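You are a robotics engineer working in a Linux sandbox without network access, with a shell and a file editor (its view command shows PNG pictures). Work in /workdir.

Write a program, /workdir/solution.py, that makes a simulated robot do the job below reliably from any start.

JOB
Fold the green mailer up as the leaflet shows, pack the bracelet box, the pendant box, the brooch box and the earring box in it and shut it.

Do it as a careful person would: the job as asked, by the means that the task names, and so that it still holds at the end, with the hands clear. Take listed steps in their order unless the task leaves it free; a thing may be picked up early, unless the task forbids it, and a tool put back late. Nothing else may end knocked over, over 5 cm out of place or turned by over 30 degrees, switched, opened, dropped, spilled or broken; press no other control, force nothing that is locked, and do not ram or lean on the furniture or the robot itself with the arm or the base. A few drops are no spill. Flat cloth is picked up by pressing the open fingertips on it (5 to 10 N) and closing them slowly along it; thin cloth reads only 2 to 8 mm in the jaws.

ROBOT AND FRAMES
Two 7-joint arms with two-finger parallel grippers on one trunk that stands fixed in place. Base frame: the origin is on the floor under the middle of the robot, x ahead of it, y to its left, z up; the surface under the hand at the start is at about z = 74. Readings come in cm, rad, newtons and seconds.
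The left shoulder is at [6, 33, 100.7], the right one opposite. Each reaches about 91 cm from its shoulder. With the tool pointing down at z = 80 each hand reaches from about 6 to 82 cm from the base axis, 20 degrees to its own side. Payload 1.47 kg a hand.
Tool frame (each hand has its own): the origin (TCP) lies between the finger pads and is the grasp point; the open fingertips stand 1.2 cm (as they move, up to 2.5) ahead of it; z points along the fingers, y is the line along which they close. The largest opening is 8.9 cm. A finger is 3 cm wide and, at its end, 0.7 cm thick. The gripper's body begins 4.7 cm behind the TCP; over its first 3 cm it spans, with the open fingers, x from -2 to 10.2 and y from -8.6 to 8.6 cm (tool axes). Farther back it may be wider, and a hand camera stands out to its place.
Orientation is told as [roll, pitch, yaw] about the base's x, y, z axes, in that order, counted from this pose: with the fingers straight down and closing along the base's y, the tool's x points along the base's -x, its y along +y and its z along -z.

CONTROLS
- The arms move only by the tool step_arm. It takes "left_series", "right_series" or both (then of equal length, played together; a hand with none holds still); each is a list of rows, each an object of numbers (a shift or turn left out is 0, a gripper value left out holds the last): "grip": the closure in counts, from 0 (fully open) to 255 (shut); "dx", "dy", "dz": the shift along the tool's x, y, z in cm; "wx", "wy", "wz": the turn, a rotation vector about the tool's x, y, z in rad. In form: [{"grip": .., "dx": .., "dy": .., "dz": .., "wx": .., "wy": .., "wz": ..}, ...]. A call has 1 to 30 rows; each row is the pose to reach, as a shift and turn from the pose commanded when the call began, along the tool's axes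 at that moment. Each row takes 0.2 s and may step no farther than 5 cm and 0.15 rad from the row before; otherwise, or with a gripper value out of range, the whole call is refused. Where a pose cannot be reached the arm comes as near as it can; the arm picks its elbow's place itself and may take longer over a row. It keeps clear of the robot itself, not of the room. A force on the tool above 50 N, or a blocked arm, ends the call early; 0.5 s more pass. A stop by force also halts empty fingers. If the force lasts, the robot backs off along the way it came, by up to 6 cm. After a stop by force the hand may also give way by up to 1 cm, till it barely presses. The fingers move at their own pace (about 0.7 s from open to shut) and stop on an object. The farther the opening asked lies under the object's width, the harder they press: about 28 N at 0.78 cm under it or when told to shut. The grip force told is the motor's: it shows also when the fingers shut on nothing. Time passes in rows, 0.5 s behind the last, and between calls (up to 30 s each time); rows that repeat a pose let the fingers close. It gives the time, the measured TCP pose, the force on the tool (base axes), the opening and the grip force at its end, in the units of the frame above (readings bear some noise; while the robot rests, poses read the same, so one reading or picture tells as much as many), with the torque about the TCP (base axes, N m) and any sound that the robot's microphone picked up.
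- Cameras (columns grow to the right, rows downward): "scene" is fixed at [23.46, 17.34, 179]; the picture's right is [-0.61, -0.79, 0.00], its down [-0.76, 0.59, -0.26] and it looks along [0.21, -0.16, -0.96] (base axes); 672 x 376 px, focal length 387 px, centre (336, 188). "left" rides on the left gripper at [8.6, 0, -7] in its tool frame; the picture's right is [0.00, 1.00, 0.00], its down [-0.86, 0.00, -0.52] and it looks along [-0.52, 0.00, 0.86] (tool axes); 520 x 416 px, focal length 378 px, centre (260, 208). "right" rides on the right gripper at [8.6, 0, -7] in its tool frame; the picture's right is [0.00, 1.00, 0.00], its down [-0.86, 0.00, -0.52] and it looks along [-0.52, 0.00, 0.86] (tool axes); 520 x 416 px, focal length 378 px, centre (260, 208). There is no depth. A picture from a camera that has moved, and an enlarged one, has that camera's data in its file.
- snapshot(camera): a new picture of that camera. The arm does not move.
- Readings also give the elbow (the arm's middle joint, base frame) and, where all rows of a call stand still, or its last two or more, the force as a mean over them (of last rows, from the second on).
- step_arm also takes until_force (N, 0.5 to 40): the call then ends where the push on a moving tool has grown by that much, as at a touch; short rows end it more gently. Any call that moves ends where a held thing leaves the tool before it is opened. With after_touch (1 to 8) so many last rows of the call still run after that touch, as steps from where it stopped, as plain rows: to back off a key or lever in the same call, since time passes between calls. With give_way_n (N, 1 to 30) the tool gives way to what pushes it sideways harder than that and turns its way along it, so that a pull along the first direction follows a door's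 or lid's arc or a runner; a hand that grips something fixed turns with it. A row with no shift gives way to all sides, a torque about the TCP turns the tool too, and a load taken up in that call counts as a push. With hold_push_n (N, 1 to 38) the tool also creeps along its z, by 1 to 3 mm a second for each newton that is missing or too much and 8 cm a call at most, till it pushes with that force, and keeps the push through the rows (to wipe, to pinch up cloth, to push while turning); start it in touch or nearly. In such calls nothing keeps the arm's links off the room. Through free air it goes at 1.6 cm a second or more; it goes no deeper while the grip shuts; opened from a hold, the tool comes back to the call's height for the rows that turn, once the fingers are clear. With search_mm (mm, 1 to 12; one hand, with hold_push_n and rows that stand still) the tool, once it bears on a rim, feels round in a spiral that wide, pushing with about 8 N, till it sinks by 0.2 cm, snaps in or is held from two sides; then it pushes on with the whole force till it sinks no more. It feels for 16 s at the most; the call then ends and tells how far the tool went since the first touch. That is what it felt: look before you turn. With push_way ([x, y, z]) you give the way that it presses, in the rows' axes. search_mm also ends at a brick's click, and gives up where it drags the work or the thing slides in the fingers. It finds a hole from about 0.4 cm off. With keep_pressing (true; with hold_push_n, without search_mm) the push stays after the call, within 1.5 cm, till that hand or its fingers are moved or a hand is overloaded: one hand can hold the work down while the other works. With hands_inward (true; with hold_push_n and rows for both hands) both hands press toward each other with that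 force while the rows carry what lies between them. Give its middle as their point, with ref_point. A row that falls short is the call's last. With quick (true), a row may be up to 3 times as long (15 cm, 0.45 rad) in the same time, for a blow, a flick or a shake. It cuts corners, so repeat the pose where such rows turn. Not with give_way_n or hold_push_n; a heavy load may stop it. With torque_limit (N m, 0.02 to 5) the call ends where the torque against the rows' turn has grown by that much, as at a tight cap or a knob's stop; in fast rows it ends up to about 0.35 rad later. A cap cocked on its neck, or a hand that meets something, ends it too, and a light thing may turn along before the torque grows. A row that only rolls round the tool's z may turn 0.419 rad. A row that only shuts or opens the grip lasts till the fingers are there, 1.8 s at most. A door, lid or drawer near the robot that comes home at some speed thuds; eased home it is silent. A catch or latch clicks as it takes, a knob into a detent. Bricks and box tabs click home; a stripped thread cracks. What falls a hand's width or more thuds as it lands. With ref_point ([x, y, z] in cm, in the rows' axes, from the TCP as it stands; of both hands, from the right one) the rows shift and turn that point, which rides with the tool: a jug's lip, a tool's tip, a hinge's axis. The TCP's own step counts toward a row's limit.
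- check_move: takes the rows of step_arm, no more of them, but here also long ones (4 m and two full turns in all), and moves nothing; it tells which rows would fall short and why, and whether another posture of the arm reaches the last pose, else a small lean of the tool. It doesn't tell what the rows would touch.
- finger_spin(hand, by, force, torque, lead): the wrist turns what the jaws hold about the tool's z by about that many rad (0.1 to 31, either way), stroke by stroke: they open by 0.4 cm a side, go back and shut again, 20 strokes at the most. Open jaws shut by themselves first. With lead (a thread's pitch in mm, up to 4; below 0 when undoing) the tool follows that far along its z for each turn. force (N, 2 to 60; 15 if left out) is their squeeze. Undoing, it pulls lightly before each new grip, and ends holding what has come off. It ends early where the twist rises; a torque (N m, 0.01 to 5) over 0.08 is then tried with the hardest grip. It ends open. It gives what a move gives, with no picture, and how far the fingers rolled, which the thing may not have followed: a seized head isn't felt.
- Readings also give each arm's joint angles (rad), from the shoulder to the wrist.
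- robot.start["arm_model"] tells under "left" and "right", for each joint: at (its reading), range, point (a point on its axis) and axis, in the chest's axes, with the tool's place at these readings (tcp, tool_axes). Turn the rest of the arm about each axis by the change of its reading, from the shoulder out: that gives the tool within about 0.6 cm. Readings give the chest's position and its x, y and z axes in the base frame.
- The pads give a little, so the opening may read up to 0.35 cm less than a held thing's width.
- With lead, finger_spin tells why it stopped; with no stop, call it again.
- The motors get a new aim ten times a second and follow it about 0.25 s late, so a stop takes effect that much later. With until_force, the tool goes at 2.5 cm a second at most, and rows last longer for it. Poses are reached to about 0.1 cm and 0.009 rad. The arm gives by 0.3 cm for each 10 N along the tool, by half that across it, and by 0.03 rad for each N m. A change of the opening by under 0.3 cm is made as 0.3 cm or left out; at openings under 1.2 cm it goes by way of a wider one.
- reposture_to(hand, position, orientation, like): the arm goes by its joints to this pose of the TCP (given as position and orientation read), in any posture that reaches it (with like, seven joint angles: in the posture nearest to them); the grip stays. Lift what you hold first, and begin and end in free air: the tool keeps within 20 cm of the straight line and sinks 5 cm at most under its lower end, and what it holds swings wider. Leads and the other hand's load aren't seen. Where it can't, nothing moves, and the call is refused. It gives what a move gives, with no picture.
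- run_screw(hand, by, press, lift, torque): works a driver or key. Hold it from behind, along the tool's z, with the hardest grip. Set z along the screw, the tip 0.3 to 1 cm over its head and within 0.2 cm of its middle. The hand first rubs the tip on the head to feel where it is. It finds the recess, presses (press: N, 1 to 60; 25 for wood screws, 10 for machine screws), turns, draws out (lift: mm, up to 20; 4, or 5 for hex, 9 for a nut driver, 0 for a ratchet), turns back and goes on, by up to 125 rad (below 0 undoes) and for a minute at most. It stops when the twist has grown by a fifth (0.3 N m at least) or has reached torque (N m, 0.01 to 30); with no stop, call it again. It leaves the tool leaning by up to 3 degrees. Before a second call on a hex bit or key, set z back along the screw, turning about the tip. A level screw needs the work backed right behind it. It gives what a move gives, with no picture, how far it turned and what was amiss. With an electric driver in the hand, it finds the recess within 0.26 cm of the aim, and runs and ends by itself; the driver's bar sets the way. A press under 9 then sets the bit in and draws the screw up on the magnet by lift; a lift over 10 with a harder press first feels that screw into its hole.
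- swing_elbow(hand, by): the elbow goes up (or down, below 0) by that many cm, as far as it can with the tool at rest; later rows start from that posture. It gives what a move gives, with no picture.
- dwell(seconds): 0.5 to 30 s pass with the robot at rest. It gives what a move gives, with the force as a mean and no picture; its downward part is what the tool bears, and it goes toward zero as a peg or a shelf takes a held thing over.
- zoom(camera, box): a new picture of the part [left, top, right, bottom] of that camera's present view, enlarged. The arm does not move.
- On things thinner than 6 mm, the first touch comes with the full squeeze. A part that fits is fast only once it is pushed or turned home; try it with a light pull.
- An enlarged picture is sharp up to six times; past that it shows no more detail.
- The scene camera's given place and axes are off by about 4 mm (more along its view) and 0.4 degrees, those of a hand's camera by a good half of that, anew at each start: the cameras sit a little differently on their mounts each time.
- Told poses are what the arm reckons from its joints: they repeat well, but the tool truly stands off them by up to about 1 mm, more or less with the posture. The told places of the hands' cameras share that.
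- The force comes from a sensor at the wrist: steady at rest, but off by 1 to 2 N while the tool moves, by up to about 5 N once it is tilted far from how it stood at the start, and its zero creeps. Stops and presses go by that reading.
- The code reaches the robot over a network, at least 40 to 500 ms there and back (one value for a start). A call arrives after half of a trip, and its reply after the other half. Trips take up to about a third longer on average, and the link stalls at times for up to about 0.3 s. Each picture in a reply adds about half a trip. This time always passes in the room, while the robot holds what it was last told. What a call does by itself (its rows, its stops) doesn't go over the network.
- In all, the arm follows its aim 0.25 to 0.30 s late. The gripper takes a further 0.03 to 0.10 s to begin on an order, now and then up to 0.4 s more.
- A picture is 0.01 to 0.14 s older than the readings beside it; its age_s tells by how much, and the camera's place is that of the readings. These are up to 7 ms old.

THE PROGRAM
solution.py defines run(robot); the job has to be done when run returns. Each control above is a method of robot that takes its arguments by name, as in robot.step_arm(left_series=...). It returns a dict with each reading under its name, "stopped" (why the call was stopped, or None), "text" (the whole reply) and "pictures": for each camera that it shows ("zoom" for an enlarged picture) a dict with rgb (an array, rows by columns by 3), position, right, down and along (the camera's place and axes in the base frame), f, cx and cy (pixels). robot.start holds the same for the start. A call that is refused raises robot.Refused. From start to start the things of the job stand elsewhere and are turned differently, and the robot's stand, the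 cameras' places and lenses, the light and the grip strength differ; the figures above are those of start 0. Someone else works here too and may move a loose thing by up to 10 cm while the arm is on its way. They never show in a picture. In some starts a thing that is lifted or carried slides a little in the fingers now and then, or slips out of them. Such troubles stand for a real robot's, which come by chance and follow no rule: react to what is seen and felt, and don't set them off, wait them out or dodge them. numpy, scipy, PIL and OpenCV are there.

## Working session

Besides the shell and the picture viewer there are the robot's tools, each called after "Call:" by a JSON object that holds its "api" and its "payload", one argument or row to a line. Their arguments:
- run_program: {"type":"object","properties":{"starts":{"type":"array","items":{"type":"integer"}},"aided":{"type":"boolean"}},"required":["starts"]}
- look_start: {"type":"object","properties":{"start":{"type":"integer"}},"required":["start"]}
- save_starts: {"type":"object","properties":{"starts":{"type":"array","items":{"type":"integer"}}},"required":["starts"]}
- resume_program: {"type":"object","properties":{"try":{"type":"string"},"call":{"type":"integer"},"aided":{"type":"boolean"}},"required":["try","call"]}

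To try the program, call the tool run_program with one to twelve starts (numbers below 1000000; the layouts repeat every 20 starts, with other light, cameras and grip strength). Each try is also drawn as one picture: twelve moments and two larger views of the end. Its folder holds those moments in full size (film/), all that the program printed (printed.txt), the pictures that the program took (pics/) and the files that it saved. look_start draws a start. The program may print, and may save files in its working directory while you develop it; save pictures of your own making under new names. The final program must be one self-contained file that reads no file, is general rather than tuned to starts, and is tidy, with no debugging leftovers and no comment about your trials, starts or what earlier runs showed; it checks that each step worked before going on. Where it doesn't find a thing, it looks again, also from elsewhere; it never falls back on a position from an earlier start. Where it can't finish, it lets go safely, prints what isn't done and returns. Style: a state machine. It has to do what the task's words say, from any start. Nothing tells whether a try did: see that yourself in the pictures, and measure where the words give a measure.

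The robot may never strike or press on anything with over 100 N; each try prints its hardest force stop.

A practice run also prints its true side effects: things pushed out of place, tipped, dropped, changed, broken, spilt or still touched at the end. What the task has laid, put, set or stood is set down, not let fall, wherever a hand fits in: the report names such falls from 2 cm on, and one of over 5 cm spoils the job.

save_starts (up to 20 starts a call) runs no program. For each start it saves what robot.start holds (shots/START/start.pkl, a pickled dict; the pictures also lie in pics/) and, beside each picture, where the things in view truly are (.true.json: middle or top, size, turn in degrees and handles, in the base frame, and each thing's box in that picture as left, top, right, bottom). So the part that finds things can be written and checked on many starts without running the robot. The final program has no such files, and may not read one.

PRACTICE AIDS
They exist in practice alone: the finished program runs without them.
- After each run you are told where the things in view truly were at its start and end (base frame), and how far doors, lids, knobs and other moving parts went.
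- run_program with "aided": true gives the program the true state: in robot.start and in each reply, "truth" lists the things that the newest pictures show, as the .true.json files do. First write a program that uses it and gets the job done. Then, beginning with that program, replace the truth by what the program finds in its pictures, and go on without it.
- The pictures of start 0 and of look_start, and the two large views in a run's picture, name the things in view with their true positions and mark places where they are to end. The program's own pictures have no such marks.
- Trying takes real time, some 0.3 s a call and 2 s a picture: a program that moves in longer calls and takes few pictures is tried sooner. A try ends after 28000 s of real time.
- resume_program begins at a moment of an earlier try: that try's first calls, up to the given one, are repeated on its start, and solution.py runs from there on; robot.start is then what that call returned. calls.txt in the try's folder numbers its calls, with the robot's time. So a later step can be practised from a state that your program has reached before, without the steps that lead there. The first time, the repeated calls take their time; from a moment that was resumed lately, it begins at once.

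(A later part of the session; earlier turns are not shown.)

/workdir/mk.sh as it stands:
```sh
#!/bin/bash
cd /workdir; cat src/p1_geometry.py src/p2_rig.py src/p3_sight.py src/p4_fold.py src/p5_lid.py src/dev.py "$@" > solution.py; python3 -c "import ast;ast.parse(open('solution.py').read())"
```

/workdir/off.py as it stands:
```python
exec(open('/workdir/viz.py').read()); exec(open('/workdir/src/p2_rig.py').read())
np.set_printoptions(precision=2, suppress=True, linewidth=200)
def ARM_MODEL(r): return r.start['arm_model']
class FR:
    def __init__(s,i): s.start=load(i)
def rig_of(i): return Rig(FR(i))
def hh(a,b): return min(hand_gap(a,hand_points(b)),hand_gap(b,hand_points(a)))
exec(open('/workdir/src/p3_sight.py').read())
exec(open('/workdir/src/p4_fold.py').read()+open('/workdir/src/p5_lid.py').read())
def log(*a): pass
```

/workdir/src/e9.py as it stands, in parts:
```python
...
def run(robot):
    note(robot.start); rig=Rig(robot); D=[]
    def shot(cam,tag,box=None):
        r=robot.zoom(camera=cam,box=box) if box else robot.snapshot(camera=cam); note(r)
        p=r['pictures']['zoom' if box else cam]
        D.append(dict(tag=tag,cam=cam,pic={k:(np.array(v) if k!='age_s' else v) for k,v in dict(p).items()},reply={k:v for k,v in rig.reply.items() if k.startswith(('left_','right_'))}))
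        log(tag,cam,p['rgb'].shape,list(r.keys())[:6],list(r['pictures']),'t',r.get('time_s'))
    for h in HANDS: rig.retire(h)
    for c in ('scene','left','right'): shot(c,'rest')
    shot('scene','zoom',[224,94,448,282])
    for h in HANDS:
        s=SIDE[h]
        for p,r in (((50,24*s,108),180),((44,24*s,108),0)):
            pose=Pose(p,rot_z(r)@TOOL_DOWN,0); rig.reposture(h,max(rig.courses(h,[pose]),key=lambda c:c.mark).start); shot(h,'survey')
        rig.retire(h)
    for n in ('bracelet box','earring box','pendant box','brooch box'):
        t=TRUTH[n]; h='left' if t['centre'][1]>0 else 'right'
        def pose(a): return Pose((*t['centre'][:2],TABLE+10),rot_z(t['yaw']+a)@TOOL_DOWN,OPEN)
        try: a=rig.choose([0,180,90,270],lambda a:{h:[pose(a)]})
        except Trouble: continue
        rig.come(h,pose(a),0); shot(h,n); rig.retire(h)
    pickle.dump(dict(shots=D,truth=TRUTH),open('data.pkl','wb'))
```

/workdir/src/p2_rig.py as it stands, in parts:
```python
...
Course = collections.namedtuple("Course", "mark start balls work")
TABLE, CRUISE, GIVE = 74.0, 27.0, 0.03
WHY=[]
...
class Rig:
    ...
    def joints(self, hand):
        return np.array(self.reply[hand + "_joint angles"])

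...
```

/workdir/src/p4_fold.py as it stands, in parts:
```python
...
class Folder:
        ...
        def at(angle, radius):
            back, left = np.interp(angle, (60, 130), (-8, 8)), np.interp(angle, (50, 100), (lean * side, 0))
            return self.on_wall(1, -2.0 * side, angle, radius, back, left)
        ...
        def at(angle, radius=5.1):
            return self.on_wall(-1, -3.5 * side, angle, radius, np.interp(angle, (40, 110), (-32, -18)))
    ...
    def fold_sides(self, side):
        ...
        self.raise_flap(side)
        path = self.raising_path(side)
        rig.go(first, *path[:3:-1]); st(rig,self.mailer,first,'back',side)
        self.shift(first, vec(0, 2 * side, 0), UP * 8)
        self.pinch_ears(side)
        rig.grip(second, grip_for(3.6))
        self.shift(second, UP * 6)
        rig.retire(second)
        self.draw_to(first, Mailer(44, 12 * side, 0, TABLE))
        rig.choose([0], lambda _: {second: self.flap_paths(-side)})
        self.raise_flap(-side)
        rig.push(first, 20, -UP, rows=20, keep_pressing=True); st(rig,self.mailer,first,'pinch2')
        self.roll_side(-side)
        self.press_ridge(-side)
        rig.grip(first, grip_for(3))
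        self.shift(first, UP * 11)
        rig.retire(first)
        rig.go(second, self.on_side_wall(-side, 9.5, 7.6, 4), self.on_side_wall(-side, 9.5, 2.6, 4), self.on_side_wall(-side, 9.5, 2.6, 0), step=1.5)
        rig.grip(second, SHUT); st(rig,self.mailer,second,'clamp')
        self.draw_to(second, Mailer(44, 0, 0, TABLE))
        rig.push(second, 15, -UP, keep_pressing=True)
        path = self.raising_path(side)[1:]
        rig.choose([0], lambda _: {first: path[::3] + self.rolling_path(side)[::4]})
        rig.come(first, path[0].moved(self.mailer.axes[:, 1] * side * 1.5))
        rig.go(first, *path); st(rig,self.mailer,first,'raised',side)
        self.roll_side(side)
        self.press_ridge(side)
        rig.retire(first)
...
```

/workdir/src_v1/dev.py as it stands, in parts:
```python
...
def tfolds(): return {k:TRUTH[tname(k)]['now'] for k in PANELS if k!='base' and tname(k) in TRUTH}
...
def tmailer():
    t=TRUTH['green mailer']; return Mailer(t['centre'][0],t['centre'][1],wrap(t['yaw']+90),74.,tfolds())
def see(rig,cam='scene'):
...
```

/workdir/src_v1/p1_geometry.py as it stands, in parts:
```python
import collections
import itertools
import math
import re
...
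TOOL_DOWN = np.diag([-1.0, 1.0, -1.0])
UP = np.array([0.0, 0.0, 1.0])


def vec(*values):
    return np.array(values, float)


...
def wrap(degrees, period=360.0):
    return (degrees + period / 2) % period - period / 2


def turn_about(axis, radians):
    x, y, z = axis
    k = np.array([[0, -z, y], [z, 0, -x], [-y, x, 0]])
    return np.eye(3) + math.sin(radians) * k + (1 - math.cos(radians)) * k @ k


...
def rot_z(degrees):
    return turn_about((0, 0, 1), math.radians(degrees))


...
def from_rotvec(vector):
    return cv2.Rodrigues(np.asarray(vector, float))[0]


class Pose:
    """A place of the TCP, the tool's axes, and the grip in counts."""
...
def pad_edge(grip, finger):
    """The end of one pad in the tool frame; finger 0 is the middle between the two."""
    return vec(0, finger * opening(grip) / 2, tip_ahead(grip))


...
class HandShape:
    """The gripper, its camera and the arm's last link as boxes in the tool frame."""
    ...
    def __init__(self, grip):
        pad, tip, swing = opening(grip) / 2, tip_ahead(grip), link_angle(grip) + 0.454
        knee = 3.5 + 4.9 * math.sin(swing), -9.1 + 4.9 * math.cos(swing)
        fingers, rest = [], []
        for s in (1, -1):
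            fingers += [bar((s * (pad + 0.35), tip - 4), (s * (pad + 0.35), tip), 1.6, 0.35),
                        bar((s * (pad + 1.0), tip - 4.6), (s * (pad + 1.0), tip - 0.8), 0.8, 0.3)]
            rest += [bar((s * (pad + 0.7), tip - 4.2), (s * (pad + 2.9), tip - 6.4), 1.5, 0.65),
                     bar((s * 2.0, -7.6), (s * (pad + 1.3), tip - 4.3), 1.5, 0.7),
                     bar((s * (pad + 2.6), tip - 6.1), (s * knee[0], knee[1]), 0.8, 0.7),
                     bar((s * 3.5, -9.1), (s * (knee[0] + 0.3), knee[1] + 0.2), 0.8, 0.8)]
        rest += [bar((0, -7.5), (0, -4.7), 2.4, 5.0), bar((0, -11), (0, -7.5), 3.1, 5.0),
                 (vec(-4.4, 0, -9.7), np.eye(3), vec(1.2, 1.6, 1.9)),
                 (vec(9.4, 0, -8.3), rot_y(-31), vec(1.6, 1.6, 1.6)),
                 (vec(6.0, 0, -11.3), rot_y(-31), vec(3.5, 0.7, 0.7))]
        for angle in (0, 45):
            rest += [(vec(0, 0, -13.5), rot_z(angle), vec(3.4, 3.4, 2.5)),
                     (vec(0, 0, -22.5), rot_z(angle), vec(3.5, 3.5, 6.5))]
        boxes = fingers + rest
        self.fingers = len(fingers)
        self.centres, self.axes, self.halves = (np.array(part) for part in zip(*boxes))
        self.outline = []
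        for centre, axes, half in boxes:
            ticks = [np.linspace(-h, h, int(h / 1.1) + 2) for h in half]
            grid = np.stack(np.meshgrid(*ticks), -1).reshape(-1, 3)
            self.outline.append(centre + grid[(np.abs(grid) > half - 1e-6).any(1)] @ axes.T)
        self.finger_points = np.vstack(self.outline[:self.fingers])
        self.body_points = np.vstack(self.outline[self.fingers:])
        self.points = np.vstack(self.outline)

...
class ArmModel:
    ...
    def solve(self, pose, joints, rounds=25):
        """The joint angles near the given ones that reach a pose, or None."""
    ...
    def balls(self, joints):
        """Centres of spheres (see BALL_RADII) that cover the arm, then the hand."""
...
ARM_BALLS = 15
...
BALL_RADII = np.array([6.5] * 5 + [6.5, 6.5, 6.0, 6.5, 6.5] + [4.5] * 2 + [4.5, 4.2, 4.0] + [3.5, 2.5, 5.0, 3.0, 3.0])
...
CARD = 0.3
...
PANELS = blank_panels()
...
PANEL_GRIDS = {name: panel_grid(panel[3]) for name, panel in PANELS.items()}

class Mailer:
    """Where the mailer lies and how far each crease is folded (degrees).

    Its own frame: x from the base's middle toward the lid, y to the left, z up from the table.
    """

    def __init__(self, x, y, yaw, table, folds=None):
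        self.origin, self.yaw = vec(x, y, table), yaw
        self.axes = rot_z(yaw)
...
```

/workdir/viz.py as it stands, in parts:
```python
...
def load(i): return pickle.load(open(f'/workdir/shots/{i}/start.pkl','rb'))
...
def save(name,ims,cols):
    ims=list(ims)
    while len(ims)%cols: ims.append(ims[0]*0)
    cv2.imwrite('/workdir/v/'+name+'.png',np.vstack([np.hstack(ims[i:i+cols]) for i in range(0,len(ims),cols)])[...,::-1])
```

```bash
cd /workdir && cat viz.py && cat t8.py && cat mont.py && ls data runs | head -90 | tr '\n' ' '
```

```text
import numpy as np, cv2, json, pickle
exec(open('/workdir/src/p1_geometry.py').read())
def cam(eye,at,f=700,w=520,h=416):
    eye=np.array(eye,float);a=unit(np.array(at,float)-eye);r=unit(np.cross(a,UP));d=np.cross(a,r)
    return dict(position=eye,along=a,right=r,down=d,f=f,cx=w/2,cy=h/2,rgb=np.full((h,w,3),235,np.uint8))
def proj(pic,P):
    d=np.asarray(P,float)-np.array(pic['position']); z=d@np.array(pic['along'])
    return np.stack([pic['cx']+pic['f']*(d@np.array(pic['right']))/z, pic['cy']+pic['f']*(d@np.array(pic['down']))/z],-1),z
FACES=[[0,1,3,2],[4,5,7,6],[0,1,5,4],[2,3,7,6],[0,2,6,4],[1,3,7,5]]
CORN=np.array([[x,y,z] for x in(-1,1) for y in(-1,1) for z in(-1,1)],float)
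def polys(m,poses):
    out=[]
    if m is not None:
        for n,p in PANELS.items(): out.append((m.world(m.on(n,[(x,y,0) for x,y in p[3]])),(70,150,80)))
    for k,pose in enumerate(poses):
        s=HandShape.at(pose.grip)
        for c,a,h in zip(s.centres,s.axes,s.halves):
            P=pose.p+(c+(CORN*h)@a.T)@pose.axes.T
            for f in FACES: out.append((P[f],(200,120,120) if k==0 else (120,140,220)))
    return out
def render(pic,m,poses,text=''):
    im=pic['rgb'].copy();h,w=im.shape[:2];zb=np.full((h,w),1e9)
    v,u=np.mgrid[:h,:w];rays=pic['along']+((u-pic['cx'])/pic['f'])[...,None]*pic['right']+((v-pic['cy'])/pic['f'])[...,None]*pic['down']
    for P,col in polys(m,poses):
        uv,z=proj(pic,P)
        if z.min()<1: continue
        n=unit(np.cross(P[1]-P[0],P[-1]-P[0]));mk=np.zeros((h,w),np.uint8);q=np.round(uv).astype(np.int32)
        cv2.fillPoly(mk,[q],1);cv2.polylines(mk,[q],True,2);i=np.nonzero(mk)
        t=((P[0]-pic['position'])@n)/(rays[i]@n+1e-9);t=np.clip(t,z.min(),z.max());ok=t<zb[i]+.02;j=(i[0][ok],i[1][ok]);zb[j]=t[ok]
        sh=.6+.4*abs(n@unit(vec(.3,.5,.8)));im[j]=(np.array(col)*sh*np.where(mk[j]==2,.55,1)[:,None]).astype(np.uint8)
    cv2.putText(im,text,(4,14),0,.45,(0,0,0));return im
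def arms_of(start):
    return {h:ArmModel(start['arm_model'][h],np.array(start['chest position']),start['chest axes']) for h in HANDS}
def load(i): return pickle.load(open(f'/workdir/shots/{i}/start.pkl','rb'))
def truth(i):
    T={}
    for c in ['scene','left','right']:
        for t in json.load(open(f'/workdir/shots/{i}/pics/000_{c}.true.json'))['things']: T[t['name']]=t
    return T
def true_mailer(i):
    t=truth(i)['green mailer'];return Mailer(t['centre'][0],t['centre'][1],t['yaw']+90,74.)
def save(name,ims,cols):
    ims=list(ims)
    while len(ims)%cols: ims.append(ims[0]*0)
    cv2.imwrite('/workdir/v/'+name+'.png',np.vstack([np.hstack(ims[i:i+cols]) for i in range(0,len(ims),cols)])[...,::-1])
exec(open('/workdir/off.py').read())
rig=rig_of(13); f=Folder(rig)
for h in HANDS: rig.reply[h+'_joint angles']=list(rig.rest[h])
FOOT=[67,69,75,67,64,75,71,73,79,74,67,71,76,75,67,83,72,75,70,68]
NM='limit wall self low behind jump swerve sink trunk'.split()
def best(hand,path):
    WHY.clear(); cs=rig.courses(hand,path)
    if not cs: return 'none'
    i=max(range(len(cs)),key=lambda i:cs[i].mark); return '%.2f %s'%(cs[i].mark,NM[np.argmin(WHY[i])])
for i in range(20):
    f.mailer=m=true_mailer(i); m.yaw=wrap(m.yaw); f.goal=Mailer(min(44,FOOT[i]-31) if i!=15 else 52,0,0,74.)
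    print(i,m.origin[:2],round(m.yaw),end=' ')
    for o in [(1,1),(-1,-1)]:
        P=f.swing_paths(o); H,L=P.values()
        print('   %.2f'%rig.plan(P)[0],[best(h,p) for h,p in P.items()],end='')
    print()
import sys
from PIL import Image, ImageDraw
def mont(out, files, cols=2, scale=1.0):
    ims=[Image.open(f).convert('RGB') for f in files]
    w=max(i.width for i in ims); h=max(i.height for i in ims)
    w=int(w*scale);h=int(h*scale)
    rows=(len(ims)+cols-1)//cols
    W=Image.new('RGB',(w*cols,h*rows))
    for k,(i,f) in enumerate(zip(ims,files)):
        i=i.resize((int(i.width*scale),int(i.height*scale)),Image.LANCZOS)
        ImageDraw.Draw(i).text((3,3),f.split('/')[-1][:-4],fill=(255,0,0))
        W.paste(i,((k%cols)*w,(k//cols)*h))
    W.save(out)
if __name__=='__main__':
    mont(sys.argv[1],sys.argv[4:],int(sys.argv[2]),float(sys.argv[3]))
data: s0.pkl s10.pkl s15.pkl s21.pkl s37.pkl s4.pkl  runs: 002_start4 003_start18 004_start18 005_start18 006_start18 007_start18 008_start18 009_start18 010_start18 011_start18 012_start18 013_start18 014_start18 015_start18 016_start18 017_start18 018_start18 019_start18 020_start18 021_start18 022_start9 023_start18 024_start0 024_start13 025_start13 026_start13 027_start13 028_start13 029_start13 030_start13 031_start13 032_start13 033_start13 034_start13 035_start13 036_start13 037_start13 038_start13 039_start13 040_start13 041_start13 042_start13 043_start13 044_start13 045_start13 046_start13 047_start13 048_start13 049_start13 050_start13 051_start13 052_start13 053_start13 054_start13 055_start13 056_start13 057_start13 058_start13 059_start13 060_start6 061_start0 061_start10 061_start15 061_start21 061_start37 061_start4 
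```

View /workdir/start0/pics/000_scene.png

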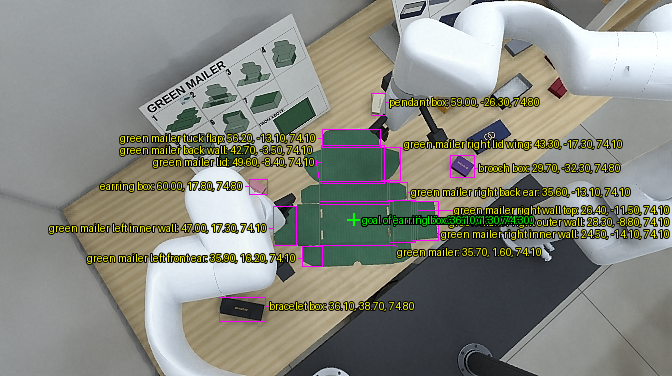

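```bash
cd /workdir && cat > t10.py <<'E'
exec(open('/workdir/off.py').read())
import sys
s=sys.argv[1]
D=pickle.load(open(f'data/s{s}.pkl','rb'))
ims=[cv2.resize(d['pic']['rgb'],(520,416)) if d['cam']=='scene' else d['pic']['rgb'] for d in D['shots'] if d['tag'] in('rest','survey')]
print([(d['tag'],d['cam']) for d in D['shots']])
save('a',ims[:6],3)
E
python3 t10.py 10
```

```text
[('rest', 'scene'), ('rest', 'left'), ('rest', 'right'), ('zoom', 'scene'), ('survey', 'left'), ('survey', 'left'), ('survey', 'right'), ('survey', 'right'), ('earring box', 'left'), ('pendant box', 'right'), ('brooch box', 'right')]
```

View /workdir/v/a.png

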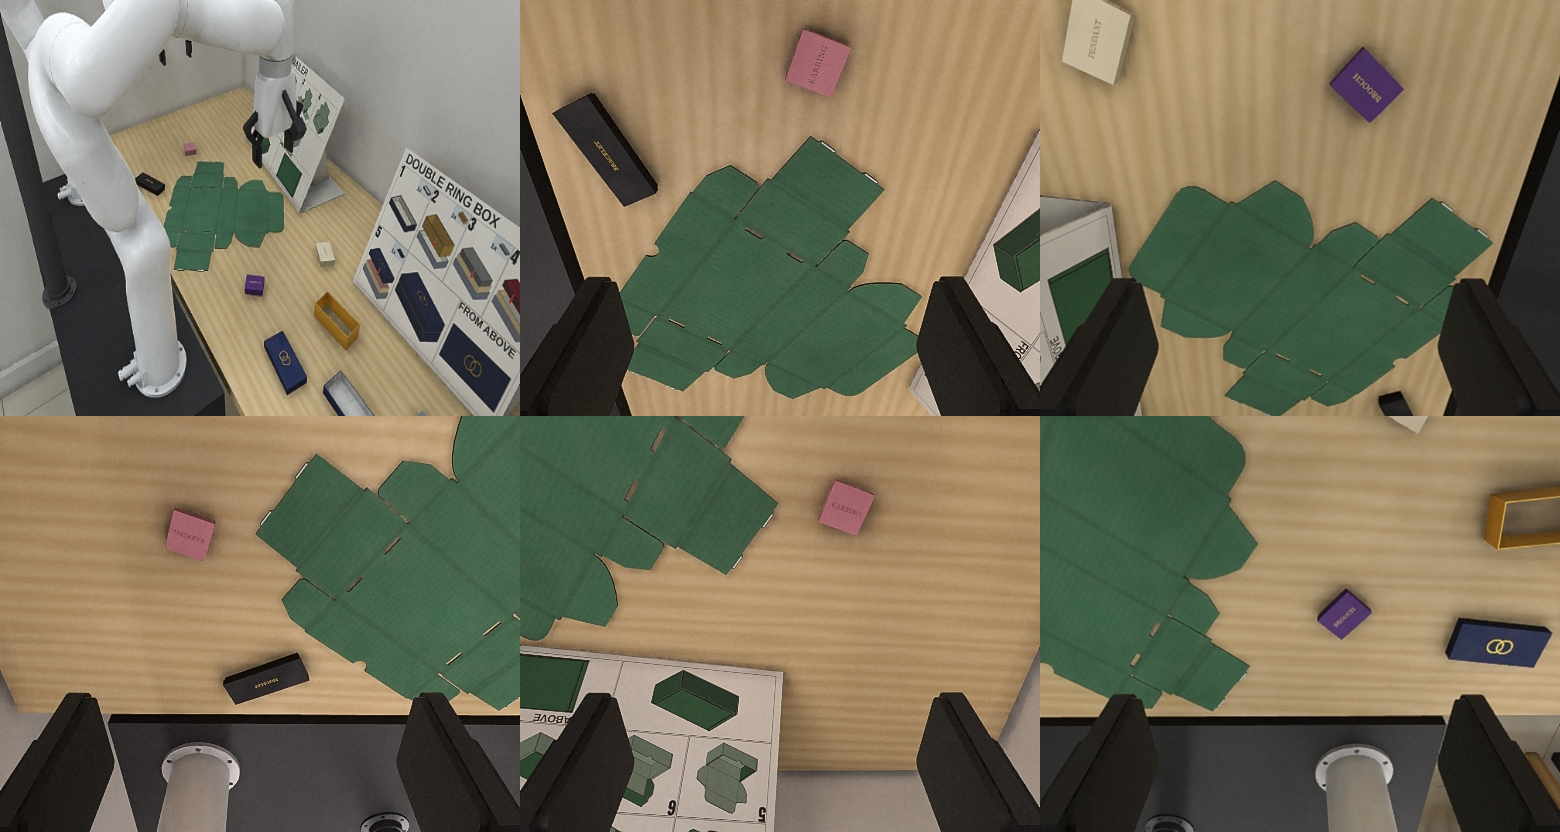

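```bash
cd /workdir && python3 - <<'E'
import re
s=open('src/p1_geometry.py').read()
a=s.index('class Mailer:')
new='''def cut_edges(name):
    """Which edges of a panel (numbered by their second corner) are cut, not creased."""
    rim = np.array(PANELS[name][3])
    creases = [(point, axis) for key, (parent, point, axis, _) in PANELS.items() if name in (key, parent)]
    on = [np.abs((rim - point) @ axis[::-1]) < 0.1 for point, axis in creases]
    return [i for i in range(len(rim)) if not any(line[i - 1] and line[i] for line in on)]


CUTS = {name: cut_edges(name) for name in PANELS}


class Thing:
    """Something that lies level, with a frame of its own."""

    def __init__(self, name, origin, yaw, folds):
        self.name, self.origin, self.yaw, self.axes, self.folds = name, vec(*origin), yaw, rot_z(yaw), folds

    def placed(self, x, y, yaw, folds=()):
        other = copy.copy(self)
        Thing.__init__(other, self.name, (x, y, self.origin[2]), yaw, {**self.folds, **dict(folds)})
        return other

    def shifted(self, x, y):
        return self.placed(*self.world((x, y, 0))[:2], self.yaw)

    def towards(self, other, part):
        x, y, _ = self.origin + (other.origin - self.origin) * part
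        return self.placed(x, y, self.yaw + (other.yaw - self.yaw) * part)

    def world(self, local):
        return self.origin + np.asarray(local, float) @ self.axes.T

    def local(self, world):
        return (np.asarray(world, float) - self.origin) @ self.axes

    def pose(self, place, turn, grip, feature=None):
        """The hand, turned from straight down, with a point of it (its tip) at a place in this frame."""
        axes = self.axes @ turn @ TOOL_DOWN
        return Pose(self.world(place) - axes @ (pad_edge(grip, 0) if feature is None else feature), axes, grip)


class Mailer(Thing):
    """Where the mailer lies and how far each crease is folded (degrees).

    Its own frame: x from the base's middle toward the lid, y to the left, z up from the table.
    """

    height = CARD

    def __init__(self, x, y, yaw):
        super().__init__("mailer", (x, y, TABLE), yaw, dict.fromkeys(PANELS, 0.0))

    def folded(self, folds):
        return self.placed(*self.origin[:2], self.yaw, folds)

    def placing(self, name):
        """Turn and shift that take a panel's flat coordinates (z from mid-card) to the mailer's frame."""
        parent, point, axis, _ = PANELS[name]
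        if parent is None:
            return np.eye(3), UP * CARD / 2
        turn, shift = self.placing(parent)
        own, point = turn_about((*axis, 0), math.radians(self.folds[name])), vec(*point, 0)
        return turn @ own, shift + turn @ (point - own @ point)

    def on(self, name, flat):
        turn, shift = self.placing(name)
        return np.asarray(flat, float) @ turn.T + shift

    def points(self, without=()):
        return self.world(np.vstack([self.on(n, PANEL_GRIDS[n]) for n in PANELS if n not in without]))

    def sheets(self):
        """Rim, half the thickness and the cut edges of each panel, the lowest first."""
        sheets = []
        for name, (_, _, _, outline) in PANELS.items():
            turn, shift = self.placing(name)
            rim = self.world(np.array(outline) @ turn[:, :2].T + shift)
            sheets.append((rim, self.axes @ turn[:, 2] * CARD / 2, CUTS[name]))
        return sorted(sheets, key=lambda sheet: sheet[0][:, 2].max() + sheet[0][:, 2].min())


BOX_SIZES = {"bracelet box": (11.0, 4.0), "pendant box": (6.2, 4.4), "brooch box": (5.2, 4.2), "earring box": (4.4, 4.4)}


class Box(Thing):
    """A jewellery box; its origin is the middle of its underside and its x runs along its length."""

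    height = 1.7

    def __init__(self, name, origin=(0, 0, TABLE), yaw=0.0):
        super().__init__(name, origin, yaw, {})
        self.size = vec(*BOX_SIZES[name])

    def rim(self, height, margin=0.0):
        return self.world([(*(self.size / 2 + margin) * corner, height) for corner in ((1, 1), (-1, 1), (-1, -1), (1, -1))])

    def sheets(self):
        low, high = self.rim(0), self.rim(self.height)
        return [(rim, np.zeros(3), ()) for rim in (high, *[np.array([low[i - 1], low[i], high[i], high[i - 1]]) for i in range(4)])]
'''
s=s[:a]+new
s=s.replace('import collections\n','import collections\nimport copy\n').replace('UP = np.array([0.0, 0.0, 1.0])\n','UP = np.array([0.0, 0.0, 1.0])\nTABLE = 74.0\n')
s=s.replace('''        self.outline = []
''','''        signs = np.array(list(itertools.product((-1, 1), repeat=3)))
        self.corners = np.array([centre + signs * half @ axes.T for centre, axes, half in boxes])
        self.outline = []
''')
open('src/p1_geometry.py','w').write(s)
s=open('src/p2_rig.py').read().replace('TABLE, CRUISE, GIVE = 74.0, 27.0, 0.03','CRUISE, GIVE = 27.0, 0.03'); open('src/p2_rig.py','w').write(s)
s=open('src/p4_fold.py').read().replace('Mailer(44, 12 * side, 0, TABLE)','Mailer(44, 12 * side, 0)').replace('Mailer(44, 0, 0, TABLE)','Mailer(44, 0, 0)'); open('src/p4_fold.py','w').write(s)
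s=open('src/dev.py').read().replace("wrap(t['yaw']+90),74.,tfolds())","wrap(t['yaw']+90)).folded(tfolds())"); open('src/dev.py','w').write(s)
s=open('viz.py').read().replace("t['yaw']+90,74.)","wrap(t['yaw']+90))"); open('viz.py','w').write(s)
E
cat > src/p3_sight.py <<'E'


# ----------------------------------------------------------------------------- seeing

# Colours are told as log(red / green), log(blue / green) and log(green), each less that of the table's wood.
# Each entry is a colour and how far a pixel may lie from it.
COLOURS = {
    "wood": ((0.0, 0.0, -0.15), (0.07, 0.085, 0.65)),
    "grey": ((-0.13, 0.28, -0.1), (0.09, 0.09, 0.9)),
    "bracelet box": ((-0.12, 0.30, -1.65), (0.22, 0.26, 0.9)),
    "pendant box": ((-0.08, 0.15, -0.1), (0.09, 0.09, 0.8)),
    "brooch box": ((0.26, 0.88, -1.2), (0.25, 0.42, 1.0)),
    "earring box": ((0.28, 0.37, -0.5), (0.18, 0.2, 0.9)),
}
LENS_PRIOR = {"scene": np.repeat((0.4, 0.007), 3), "left": np.repeat((0.2, 0.0035), 3), "right": np.repeat((0.2, 0.0035), 3)}


class Camera:
    """What is learnt about one camera: its error of place and aim, and how it shows wood."""

    def __init__(self, name):
        self.name, self.error, self.wood = name, np.zeros(6), None

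    def wood_in(self, colours):
        guess, reach = (vec(0.15, -0.3), 0.13) if self.wood is None else (self.wood[:2], 0.05)
        for _ in range(3):
            wood = colours[(np.abs(colours[..., :2] - guess) < reach).all(2) & (colours[..., 2] > 4.2)]
            if len(wood) < 3000:
                return vec(*guess, 5.0) if self.wood is None else self.wood
            guess, reach = np.median(wood[:, :2], 0), 0.06
        self.wood = vec(*guess, np.median(wood[:, 2]))
        return self.wood


class View:
    """One picture, with the means to tell where a point falls in it."""

    def __init__(self, camera, picture, rig):
        self.camera, self.place = camera, np.array(picture["position"], float)
        self.axes = np.column_stack([picture[k] for k in ("right", "down", "along")])
        self.f, self.centre = float(picture["f"]), vec(picture["cx"], picture["cy"]) - 0.5
        light = np.log(cv2.GaussianBlur(np.asarray(picture["rgb"], np.float32), (0, 0), 0.7) + 6)
        colours = np.dstack([light[..., 0] - light[..., 1], light[..., 2] - light[..., 1], light[..., 1]])
        self.colours = (colours - camera.wood_in(colours)).astype(np.float32)
        self.shares, self.levels = {}, {}
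        self.clear = 1 - cv2.dilate(self.robot_mask(rig), np.ones((7, 7))).astype(np.float32)
        grey = cv2.morphologyEx((self.share("grey") > 0.5).astype(np.uint8), cv2.MORPH_OPEN, np.ones((5, 5)))
        self.trust = self.clear * (1 - 0.7 * cv2.dilate(grey, np.ones((5, 5)))).astype(np.float32)

    def robot_mask(self, rig):
        mask = np.zeros(self.colours.shape[:2], np.uint8)
        for hand, arm in rig.arms.items():
            pose = rig.pose(hand)
            for corners in pose.p + HandShape.at(pose.grip).corners @ pose.axes.T:
                if ((corners - self.place) @ self.axes[:, 2]).min() > 2:
                    cv2.fillConvexPoly(mask, cv2.convexHull(self.project(corners).astype(np.int32)), 1)
            for centre, radius in zip(arm.balls(rig.joints(hand))[:ARM_BALLS], BALL_RADII):
                depth = (centre - self.place) @ self.axes[:, 2]
                if depth > 2 * radius:
                    cv2.circle(mask, tuple(map(int, self.project(centre))), int(self.f * radius / depth), 1, -1)
        return mask

    def share(self, name):
        """For each pixel, from 0 to 1, how much it looks like a thing."""
        if name not in self.shares:
            if name == "mailer":
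                share = (-self.colours[..., 0] - 0.45 * np.maximum(self.colours[..., 1], 0) - 0.04) / 0.36
            else:
                colour, reach = COLOURS[name]
                share = 1.75 - 1.25 * np.linalg.norm((self.colours - colour) / reach, axis=2)
            self.shares[name] = np.clip(share, 0, 1).astype(np.float32)
        return self.shares[name]

    def eye(self):
        return self.place + self.axes @ self.camera.error[:3]

    def project(self, points):
        local = (points - self.eye()) @ self.axes @ from_rotvec(self.camera.error[3:])
        return np.clip(self.centre + self.f * local[..., :2] / np.maximum(local[..., 2:], 0.1), -9000, 9000)

    def sample(self, name, points):
        """How much a grid of points of the room looks like a thing; 0 where it is not in sight."""
        return cv2.remap(self.share(name) * self.clear, self.project(points).astype(np.float32), None, cv2.INTER_LINEAR)

    def shrunk(self, image, shrink):
        size = (self.clear.shape[1] // shrink, self.clear.shape[0] // shrink)
        return cv2.GaussianBlur(cv2.resize(image, size, interpolation=cv2.INTER_AREA), (0, 0), 1.0)

    def drawn(self, sheets, shrink):
        """A thing's outline as this view would show it. The cut edges of card are not green."""
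        canvas, eye = np.zeros(2 * (np.array(self.clear.shape) // shrink), np.uint8), self.eye()
        scale = vec(*canvas.shape[::-1]) / self.clear.shape[::-1]
        for rim, half, cuts in sheets:
            lift = half * np.sign((eye - rim[0]) @ half)
            pixels = (self.project(np.array([rim, rim + lift, rim - lift])) + 0.5) * scale - 0.5
            middle, near, far = np.round(pixels * 16).astype(np.int32)
            cv2.fillPoly(canvas, [middle], 255, cv2.LINE_AA, 4)
            for i in cuts:
                cv2.fillConvexPoly(canvas, np.array([near[i - 1], near[i], far[i], far[i - 1]]), 0, cv2.LINE_AA, 4)
            cv2.fillPoly(canvas, [near], 255, cv2.LINE_AA, 4)
        return self.shrunk(canvas.astype(np.float32) / 255, shrink)

    def misfit(self, name, sheets, shrink):
        """A thing as it would look, less what is seen. An even swelling of the outline does not count."""
        if (name, shrink) not in self.levels:
            self.levels[name, shrink] = self.shrunk(self.share(name), shrink), self.shrunk(self.trust, shrink)
        seen, trust = self.levels[name, shrink]
        drawn = self.drawn(sheets, shrink)
        misfit, rim = ((drawn - seen) * trust).ravel(), (drawn * (1 - drawn) * trust).ravel()
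        return misfit - rim * np.clip(rim @ misfit / (rim @ rim + 1e-3), -1.5, 1.5)


def misfit_of(thing, views, shrink=4):
    sheets = thing.sheets()
    return sum(float(np.square(view.misfit(thing.name, sheets, shrink)).sum()) for view in views)


def likeness(thing, views):
    """From 0 to 1: how much of the thing's outline is filled with its colour."""
    weights = [(view.drawn(thing.sheets(), 2) * view.shrunk(view.trust, 2), view.shrunk(view.share(thing.name), 2)) for view in views]
    return sum(float((w * seen).sum()) for w, seen in weights) / (sum(float(w.sum()) for w, _ in weights) + 3)


def fit(thing, views, creases=(), cameras=(), shrinks=(4, 2, 1)):
    """Fits a thing's place, the angles of some creases and the errors of some cameras to the views."""
    own = 3 + len(creases)
    first = np.concatenate([(*thing.origin[:2], thing.yaw), [thing.folds[c] for c in creases], np.zeros(6 * len(cameras))])
    values = np.concatenate([first[:own], *[camera.error for camera in cameras]])
    spread = np.concatenate([(5, 5, 20), [25] * len(creases), *[LENS_PRIOR[camera.name] for camera in cameras]])
    steps = np.concatenate([(0.06, 0.06, 0.25 if thing.folds else 1.2), [1.0] * len(creases),
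                            *[np.repeat((0.06, 0.0015), 3)] * len(cameras)])

    def made(values):
        for k, camera in enumerate(cameras):
            camera.error = values[own + 6 * k:own + 6 * k + 6]
        return thing.placed(*values[:3], zip(creases, values[3:own]))

    for shrink in shrinks:
        nudges = np.diag(steps * shrink)
        for _ in range(8):
            normal, slope = np.diag(spread ** -2.0), (values - first) / spread ** 2
            nudged = [made(values + nudge).sheets() for nudge in nudges[:own]]
            for view in views:
                sheets = made(values).sheets()
                misfit = view.misfit(thing.name, sheets, shrink)
                rows = {k: view.misfit(thing.name, other, shrink) for k, other in enumerate(nudged)}
                for k in own + 6 * cameras.index(view.camera) + np.arange(6) if view.camera in cameras else ():
                    made(values + nudges[k])
                    rows[k] = view.misfit(thing.name, sheets, shrink)
                used = list(rows)
                change = np.array([(rows[k] - misfit) / np.float32(nudges[k, k]) for k in used])
                normal[np.ix_(used, used)] += change @ change.T
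                slope[used] += change @ misfit
            move = -np.linalg.solve(normal, slope)
            values = values + move
            if np.abs(move / steps).max() < 0.3 * shrink:
                break
    return made(values)


def search_creases(mailer, views, creases):
    """Tries each crease all the way round and keeps the angle that looks best."""
    for crease in creases:
        angles = [mailer.folds[crease], *range(0, 136, 15)]
        mailer = min((mailer.folded({crease: a}) for a in angles), key=lambda m: misfit_of(m, views))
    return mailer


def search_place(thing, views):
    """Walks a thing in ever smaller steps toward where it looks best."""
    least = misfit_of(thing, views, 8)
    for step in (6, 3, 1.5):
        while True:
            others = [thing.placed(*(vec(*thing.origin[:2], thing.yaw) + way * (step, step, 3 * step)))
                      for way in np.vstack([np.eye(3), -np.eye(3)])]
            misfits = [misfit_of(other, views, 8) for other in others]
            if min(misfits) >= least:
                break
            least, thing = min(misfits), others[int(np.argmin(misfits))]
    return thing


class TableMap:
    """The table from above, in cells of half a centimetre."""

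    PITCH, CORNER, SHAPE = 0.5, vec(10, -65), (170, 250)

    def __init__(self):
        self.cells = self.CORNER + self.PITCH * np.stack(np.indices(self.SHAPE), -1)
        self.wood = np.zeros(self.SHAPE, bool)

    def seen(self, name, views, height):
        points = np.dstack([self.cells, np.full(self.SHAPE, height)])
        return np.max([view.sample(name, points) for view in views], axis=0)

    def note(self, views):
        """Marks where the views show bare wood."""
        self.wood |= ndimage.binary_opening(self.seen("wood", views, TABLE) > 0.5)

    def cover(self, rims, corner=None, shape=None):
        """The cells under some polygons."""
        cells = np.zeros(shape or self.SHAPE, np.uint8)
        for rim in rims:
            pixels = (np.asarray(rim)[:, :2] - (self.CORNER if corner is None else corner)) / self.PITCH
            cv2.fillPoly(cells, [np.round(pixels[:, ::-1] * 16).astype(np.int32)], 1, cv2.LINE_8, 4)
        return cells > 0

    def find(self, thing, views, yaws):
        """A flat thing where its outline is best filled with its colour and lined with the ground; or None."""
        height = thing.origin[2] + thing.height
        ground = np.max([self.seen(name, views, height) for name in {"wood", "mailer"} - {thing.name}], axis=0)
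        evidence, best = self.seen(thing.name, views, height) - ground, (0.45, None)
        for yaw in yaws:
            rims = [sheet[0] for sheet in thing.placed(0, 0, yaw).sheets()]
            reach = int(np.abs(np.vstack(rims)[:, :2]).max() / self.PITCH) + 6
            inside = self.cover(rims, -self.PITCH * vec(reach, reach), (2 * reach + 1,) * 2)
            core, ring = ndimage.binary_erosion(inside), ndimage.binary_dilation(inside, iterations=3) & ~inside
            marks = np.minimum(*[cv2.filter2D(evidence * sign, -1, (part / part.sum()).astype(np.float32),
                                              borderType=cv2.BORDER_CONSTANT) for sign, part in ((1, core), (-1, ring))])
            if marks.max() > best[0]:
                best = marks.max(), thing.placed(*self.cells[np.unravel_index(marks.argmax(), self.SHAPE)], yaw)
        self.mark = best[0]
        return best[1]
E
cat > t9.py <<'E'
exec(open('/workdir/off.py').read())
import time,sys
ims=[]
def views_of(D,C,rig,tags):
    V=[]
    for d in D['shots']:
        if d['tag'] in tags: rig.reply=d['reply']; V.append(View(C[d['cam']],d['pic'],rig))
    return V
for s in (0,4,10,15,21,37):
    D=pickle.load(open(f'data/s{s}.pkl','rb')); t0=time.time(); rig=rig_of(s%20)
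    C={n:Camera(n) for n in LENS_PRIOR}
    V=views_of(D,C,rig,('rest','survey'))
    tm=TableMap(); m=tm.find(Mailer(0,0,0),V,range(-180,180,6)); mk=tm.mark; t=D['truth']['green mailer']; tr=vec(*t['centre'][:2],wrap(t['yaw']+90))
    e=lambda m: vec(*m.origin[:2],m.yaw)-tr
    m1=fit(m,V,shrinks=(4,2)); t1=time.time(); m2=fit(m1,V,cameras=list(C.values()),shrinks=(2,1)); t2=time.time()
    print(s,'%.2f'%mk,e(m),e(m1),e(m2),'%.1fs %.1fs'%(t1-t0,t2-t1),'%.2f'%likeness(m2,V))
    print('    ',*[np.r_[c.error[:3],np.degrees(c.error[3:])] for c in C.values()])
    for n in BOX_SIZES:
        t=D['truth'][n]; eb=lambda b: vec(*(b.origin[:2]-t['centre'][:2]),wrap(b.yaw-t['yaw'],90))
        b=tm.find(Box(n),V,range(0,180,10))
        if b is None: print('    ',n,'none'); continue
        b1=fit(b,V,shrinks=(2,1)); W=views_of(D,C,rig,(n,))
        print('    ',n[:4],'%.2f'%tm.mark,eb(b1),eb(fit(b1,W)) if W else '', '%.2f %.2f'%(likeness(b1,V),likeness(b1,W)))
    tm.note(V)
    if s in(4,37):
      for v in V[0:3]:
        r=v.misfit('mailer',m2.sheets(),1).reshape(v.clear.shape); ims.append(cv2.resize(np.dstack([np.clip(128+r*127,0,255)]*2+[np.clip(128+r*127,0,255)*(.5+.5*v.trust)]).astype('u1'),(520,416)))
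save('a',[cv2.resize(i,None,fx=.8,fy=.8,interpolation=cv2.INTER_AREA) for i in ims],3)
E
python3 t9.py
```

```text
0 0.87 [-0.2 -0.1  0. ] [-0.01 -0.08  0.7 ] [0.05 0.06 0.44] 1.1s 2.5s 0.96
     [-0.82  0.65  0.06  0.57  0.2   0.12] [-0.15  0.62 -0.04  0.54  0.34 -0.13] [ 0.04  0.76 -0.43  0.53  0.11  0.25]
     brac 0.91 [-0.3   0.26  0.71] [-0.33 -0.1   1.07] 0.78 0.82
     pend 0.94 [0.44 0.28 3.44] [-0.49  0.64  0.68] 0.75 0.73
     broo 0.90 [-0.19  0.17  0.64] [0.5  0.16 0.62] 0.71 0.75
     earr 0.86 [ 0.1   0.01 -0.25] [-0.58  0.05  1.2 ] 0.70 0.76
4 0.81 [ 0.2 -0.4  2. ] [-0.06 -0.07 -0.04] [-0.07  0.03 -0.04] 1.0s 2.1s 0.96
     [-1.47  0.61 -0.05  0.13  0.65 -0.14] [-0.3   0.53 -0.02  0.58  0.28  0.15] [-0.26  0.71 -0.45  0.7   0.06 -0.15]
     brac 0.90 [ 0.13 -0.06  1.51] [-0.14 -0.42  1.4 ] 0.70 0.81
     pend 0.94 [-0.1   0.04 -0.05] [ 0.28 -0.6   0.44] 0.86 0.82
     broo 0.91 [-0.09 -0.19  1.31] [-0.28 -0.31  0.73] 0.72 0.81
     earr 0.83 [-0.09 -0.06  1.04] [0.21 0.46 0.32] 0.78 0.81
10 0.73 [0.1 0.1 0. ] [-0.05 -0.04 -0.1 ] [ 0.03 -0.03 -0.29] 0.9s 2.3s 0.97
     [-0.36  0.83 -0.51  0.07  0.27 -0.23] [-0.03  0.52  0.14  0.5   0.51 -0.04] [ 0.03  0.55 -0.4   0.68 -0.03  0.1 ]
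     brac 0.85 [-0.04 -0.13  2.02]  0.66 0.00
     pend 0.95 [0.49 0.04 1.55] [-0.26 -0.49  1.75] 0.81 0.72
     broo 0.82 [-0.11  0.1   0.17] [ 0.46 -0.34  0.64] 0.73 0.77
     earr 0.86 [ 0.01 -0.07  0.34] [0.16 0.45 0.03] 0.82 0.84
15 0.71 [-0.6 -0.8  2. ] [ 0.06 -0.22 -0.26] [ 0.09 -0.04 -0.36] 0.9s 1.8s 0.96
     [-0.8   0.67 -0.47  0.29  0.16 -0.19] [ 0.05  0.63  0.34  0.52  0.06 -0.32] [ 0.02  0.94 -0.42  0.81  0.2  -0.1 ]
     brac 0.90 [0.39 0.12 1.42] [-0.28 -0.12  0.77] 0.76 0.81
     pend 0.94 [ 0.28 -0.06  1.09] [-0.5   0.71 -0.22] 0.82 0.75
     broo 0.78 [ 0.3  -0.11  1.19]  0.61 0.00
     earr 1.00 [ 0.02 -0.1  -0.29] [-0.21  0.38  0.59] 0.82 0.84
21 0.58 [-0.1  0.   2. ] [ 0.16  0.19 -0.45] [ 0.19  0.18 -0.44] 0.9s 2.3s 0.97
     [-1.34  0.5  -0.41  0.54  0.59  0.03] [-0.13  0.69  0.03  0.73  0.05 -0.05] [ 0.08  0.51 -0.37  0.69 -0.11  0.42]
     brac 0.91 [0.17 0.36 0.76] [-0.2   0.51  0.35] 0.77 0.84
     pend 0.90 [-0.    0.33 -0.18] [ 0.29 -0.71  2.46] 0.76 0.76
     broo 0.66 [0.33 0.16 0.3 ] [ 0.5  -0.22  0.82] 0.69 0.80
     earr 0.98 [0.35 0.22 0.37] [0.15 0.56 0.13] 0.84 0.86
37 0.64 [ 0.4  0.3 -3. ] [ 0.19  0.   -0.18] [ 0.1   0.12 -0.38] 0.9s 2.2s 0.97
     [-1.02  0.6  -0.24  0.41  0.88 -0.26] [-0.42  0.42  0.16  0.47  0.61 -0.08] [ 0.07  0.65  0.15  0.45  0.34 -0.12]
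     brac 0.89 [0.39 0.03 1.19] [0.28 0.5  0.37] 0.69 0.84
     pend 0.93 [ 0.22 -0.1   1.77] [ 0.73 -0.33  2.76] 0.80 0.84
     broo 0.88 [0.29 0.14 0.21] [ 0.54  0.22 -0.26] 0.78 0.86
     earr 0.89 [0.05 0.03 0.69] [-0.38 -0.19  1.88] 0.84 0.78
```

View /workdir/v/a.png

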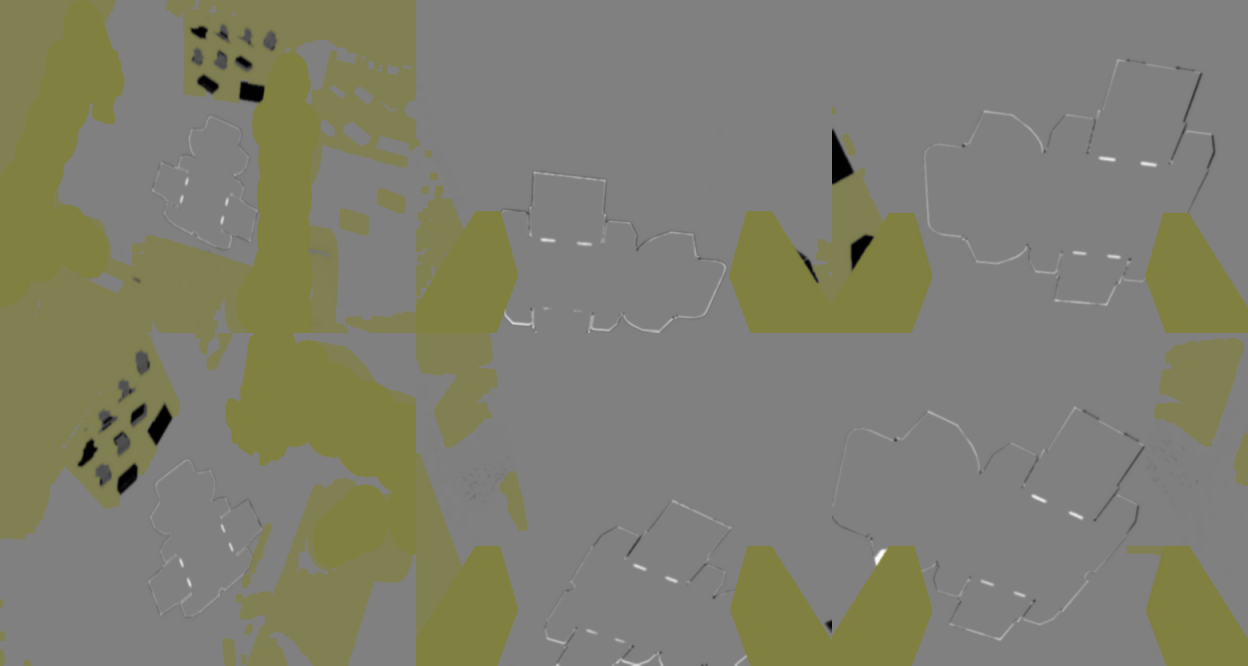

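```bash
cd /workdir && cat > t11.py <<'E'
src=open('/workdir/src/p3_sight.py').read()
exec(open('/workdir/off.py').read())
src=src.replace('np.zeros(6), None','np.zeros(N), None').replace('np.zeros(6 * len','np.zeros(N * len').replace('own + 6 * k:own + 6 * k + 6','own + N * k:own + N * k + N').replace('own + 6 * cameras.index(view.camera) + np.arange(6)','own + N * cameras.index(view.camera) + np.arange(N)')
src=src.replace('np.repeat((0.06, 0.0015), 3)]','np.r_[np.repeat((0.06, 0.0015), 3),.01,.004,.004]]').replace('LENS_PRIOR[camera.name]','np.r_[LENS_PRIOR[camera.name],PR]')
src=src.replace('error[3:])','error[3:6])').replace('''        return np.clip(self.centre + self.f * local[..., :2] / np.maximum(local[..., 2:], 0.1), -9000, 9000)''','''        u=local[..., :2] / np.maximum(local[..., 2:], 0.1); k,f,a=self.camera.error[6:]
        return np.clip(self.centre + self.f *(1+f+a*vec(1,-1))* u*(1+k*np.minimum(1.2,(u*u).sum(-1,keepdims=True))), -9000, 9000)''')
N=9; exec(src)
def views_of(D,C,rig,tags):
    V=[]
    for d in D['shots']:
        if d['tag'] in tags: rig.reply=d['reply']; V.append(View(C[d['cam']],d['pic'],rig))
    return V
np.set_printoptions(precision=3)
for s in (0,4,37):
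  for PR in ([1e-5]*3,[.1,1e-5,1e-5],[1e-5,.03,1e-5],[.1,.03,.03]):
    D=pickle.load(open(f'data/s{s}.pkl','rb')); rig=rig_of(s%20)
    C={n:Camera(n) for n in LENS_PRIOR}
    V=views_of(D,C,rig,('rest','survey')); t=D['truth']['green mailer']; m=Mailer(*t['centre'][:2],wrap(t['yaw']+90))
    m2=fit(m,V,cameras=list(C.values()),shrinks=(2,1))
    print(s,'%.0f'%misfit_of(m2,V,1),*[np.r_[np.round(c.error[:3],1),np.round(np.degrees(c.error[3:6]),1),c.error[6:]].round(3).tolist() for c in list(C.values())[1:]])
E
python3 t11.py; cat start0/pics/000_left.json | head -c 700
```

```text
0 15368 [-0.2, 0.6, -0.0, 0.5, 0.4, -0.1, 0.0, 0.0, 0.0] [0.0, 0.8, -0.4, 0.6, 0.1, 0.3, -0.0, 0.0, 0.0]
0 15338 [-0.3, 0.6, -0.1, 0.5, 0.5, -0.1, 0.008, -0.0, 0.0] [0.1, 0.8, -0.4, 0.5, 0.1, 0.2, -0.001, -0.0, 0.0]
0 15330 [-0.2, 0.6, 0.1, 0.6, 0.4, -0.1, 0.0, -0.004, 0.0] [0.1, 0.8, -0.2, 0.6, 0.1, 0.2, 0.0, -0.004, 0.0]
0 15184 [-0.2, 0.7, -0.0, 0.6, 0.3, -0.1, 0.001, 0.0, 0.005] [0.0, 0.8, -0.2, 0.5, 0.1, 0.2, -0.006, -0.003, 0.003]
4 12454 [-0.2, 0.6, -0.0, 0.6, 0.2, 0.1, 0.0, 0.0, 0.0] [-0.2, 0.7, -0.4, 0.7, 0.0, -0.1, 0.0, -0.0, 0.0]
4 12342 [-0.1, 0.5, 0.1, 0.5, 0.1, 0.1, -0.005, -0.0, 0.0] [-0.3, 0.8, -0.6, 0.7, 0.1, -0.1, 0.008, -0.0, 0.0]
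4 12410 [-0.2, 0.6, -0.1, 0.6, 0.2, 0.1, -0.0, 0.003, 0.0] [-0.2, 0.8, 0.0, 0.8, 0.0, -0.2, 0.0, -0.011, 0.0]
4 12230 [-0.2, 0.6, -0.1, 0.6, 0.2, 0.0, -0.005, 0.005, 0.005] [-0.2, 0.9, -0.3, 0.9, -0.0, -0.2, 0.005, -0.007, 0.005]
37 10981 [-0.4, 0.4, 0.1, 0.5, 0.6, -0.1, 0.0, 0.0, 0.0] [0.1, 0.6, 0.2, 0.5, 0.3, -0.2, -0.0, -0.0, 0.0]
37 11023 [-0.4, 0.4, 0.1, 0.5, 0.6, -0.1, 0.003, -0.0, 0.0] [0.0, 0.7, 0.1, 0.5, 0.4, -0.1, 0.001, -0.0, 0.0]
37 11038 [-0.3, 0.5, 0.2, 0.6, 0.5, -0.2, 0.0, -0.001, 0.0] [0.1, 0.7, 0.0, 0.5, 0.3, -0.1, -0.0, 0.003, 0.0]
37 10900 [-0.2, 0.4, 0.1, 0.5, 0.4, -0.1, 0.006, 0.001, 0.005] [0.1, 0.7, -0.0, 0.5, 0.4, -0.2, -0.008, 0.005, 0.003]
{"position": [32.33, 21.56, 115.15], "right": [-0.0006, 1.0, 0.0009], "down": [0.8573, 0.0001, 0.5147], "along": [0.5147, 0.0011, -0.8573], "f": 378.5, "cx": 260.0, "cy": 208.0, "age_s": 0.025}
```

```bash
cd /workdir && cat > t11.py <<'E'
exec(open('/workdir/off.py').read())
def views_of(D,C,rig,tags):
    V=[]
    for d in D['shots']:
        if d['tag'] in tags: rig.reply=d['reply']; V.append(View(C[d['cam']],d['pic'],rig)); V[-1].rgb=d['pic']['rgb']
    return V
s=4
D=pickle.load(open(f'data/s{s}.pkl','rb')); rig=rig_of(s%20)
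C={n:Camera(n) for n in LENS_PRIOR}
V=views_of(D,C,rig,('rest','survey')); t=D['truth']['green mailer']; m=Mailer(*t['centre'][:2],wrap(t['yaw']+90))
m2=fit(m,V,cameras=list(C.values()),shrinks=(2,1))
# top-down rectified pictures with the model outline
X,Y=np.meshgrid(np.arange(-13,14,.04),np.arange(-7,-24,-.04)); P=m2.world(np.dstack([X,Y,X*0+.3]))
ims=[]
for v in (V[2],V[5],V[6]):
    im=cv2.remap(v.rgb,v.project(P).astype('f4'),None,cv2.INTER_CUBIC); im=np.clip(im*1.4,0,255).astype('u1')
    for n,p in PANELS.items():
        for a,b in zip(p[3],p[3][1:]+p[3][:1]):
            for t in np.linspace(0,1,int(np.hypot(a[0]-b[0],a[1]-b[1])*3)+2):
                x,y=np.array(a)*(1-t)+np.array(b)*t; cv2.circle(im,(round((x+13)/.04),round((-7-y)/.04)),1,(255,0,0),-1)
    ims.append(im); print(m2.local(v.place))
save('a',ims,2)
E
python3 t11.py
```

```text
[ 14.84 -28.23  35.98]
[ 29.33 -12.52  40.98]
[  6.5  -15.69  40.95]
```

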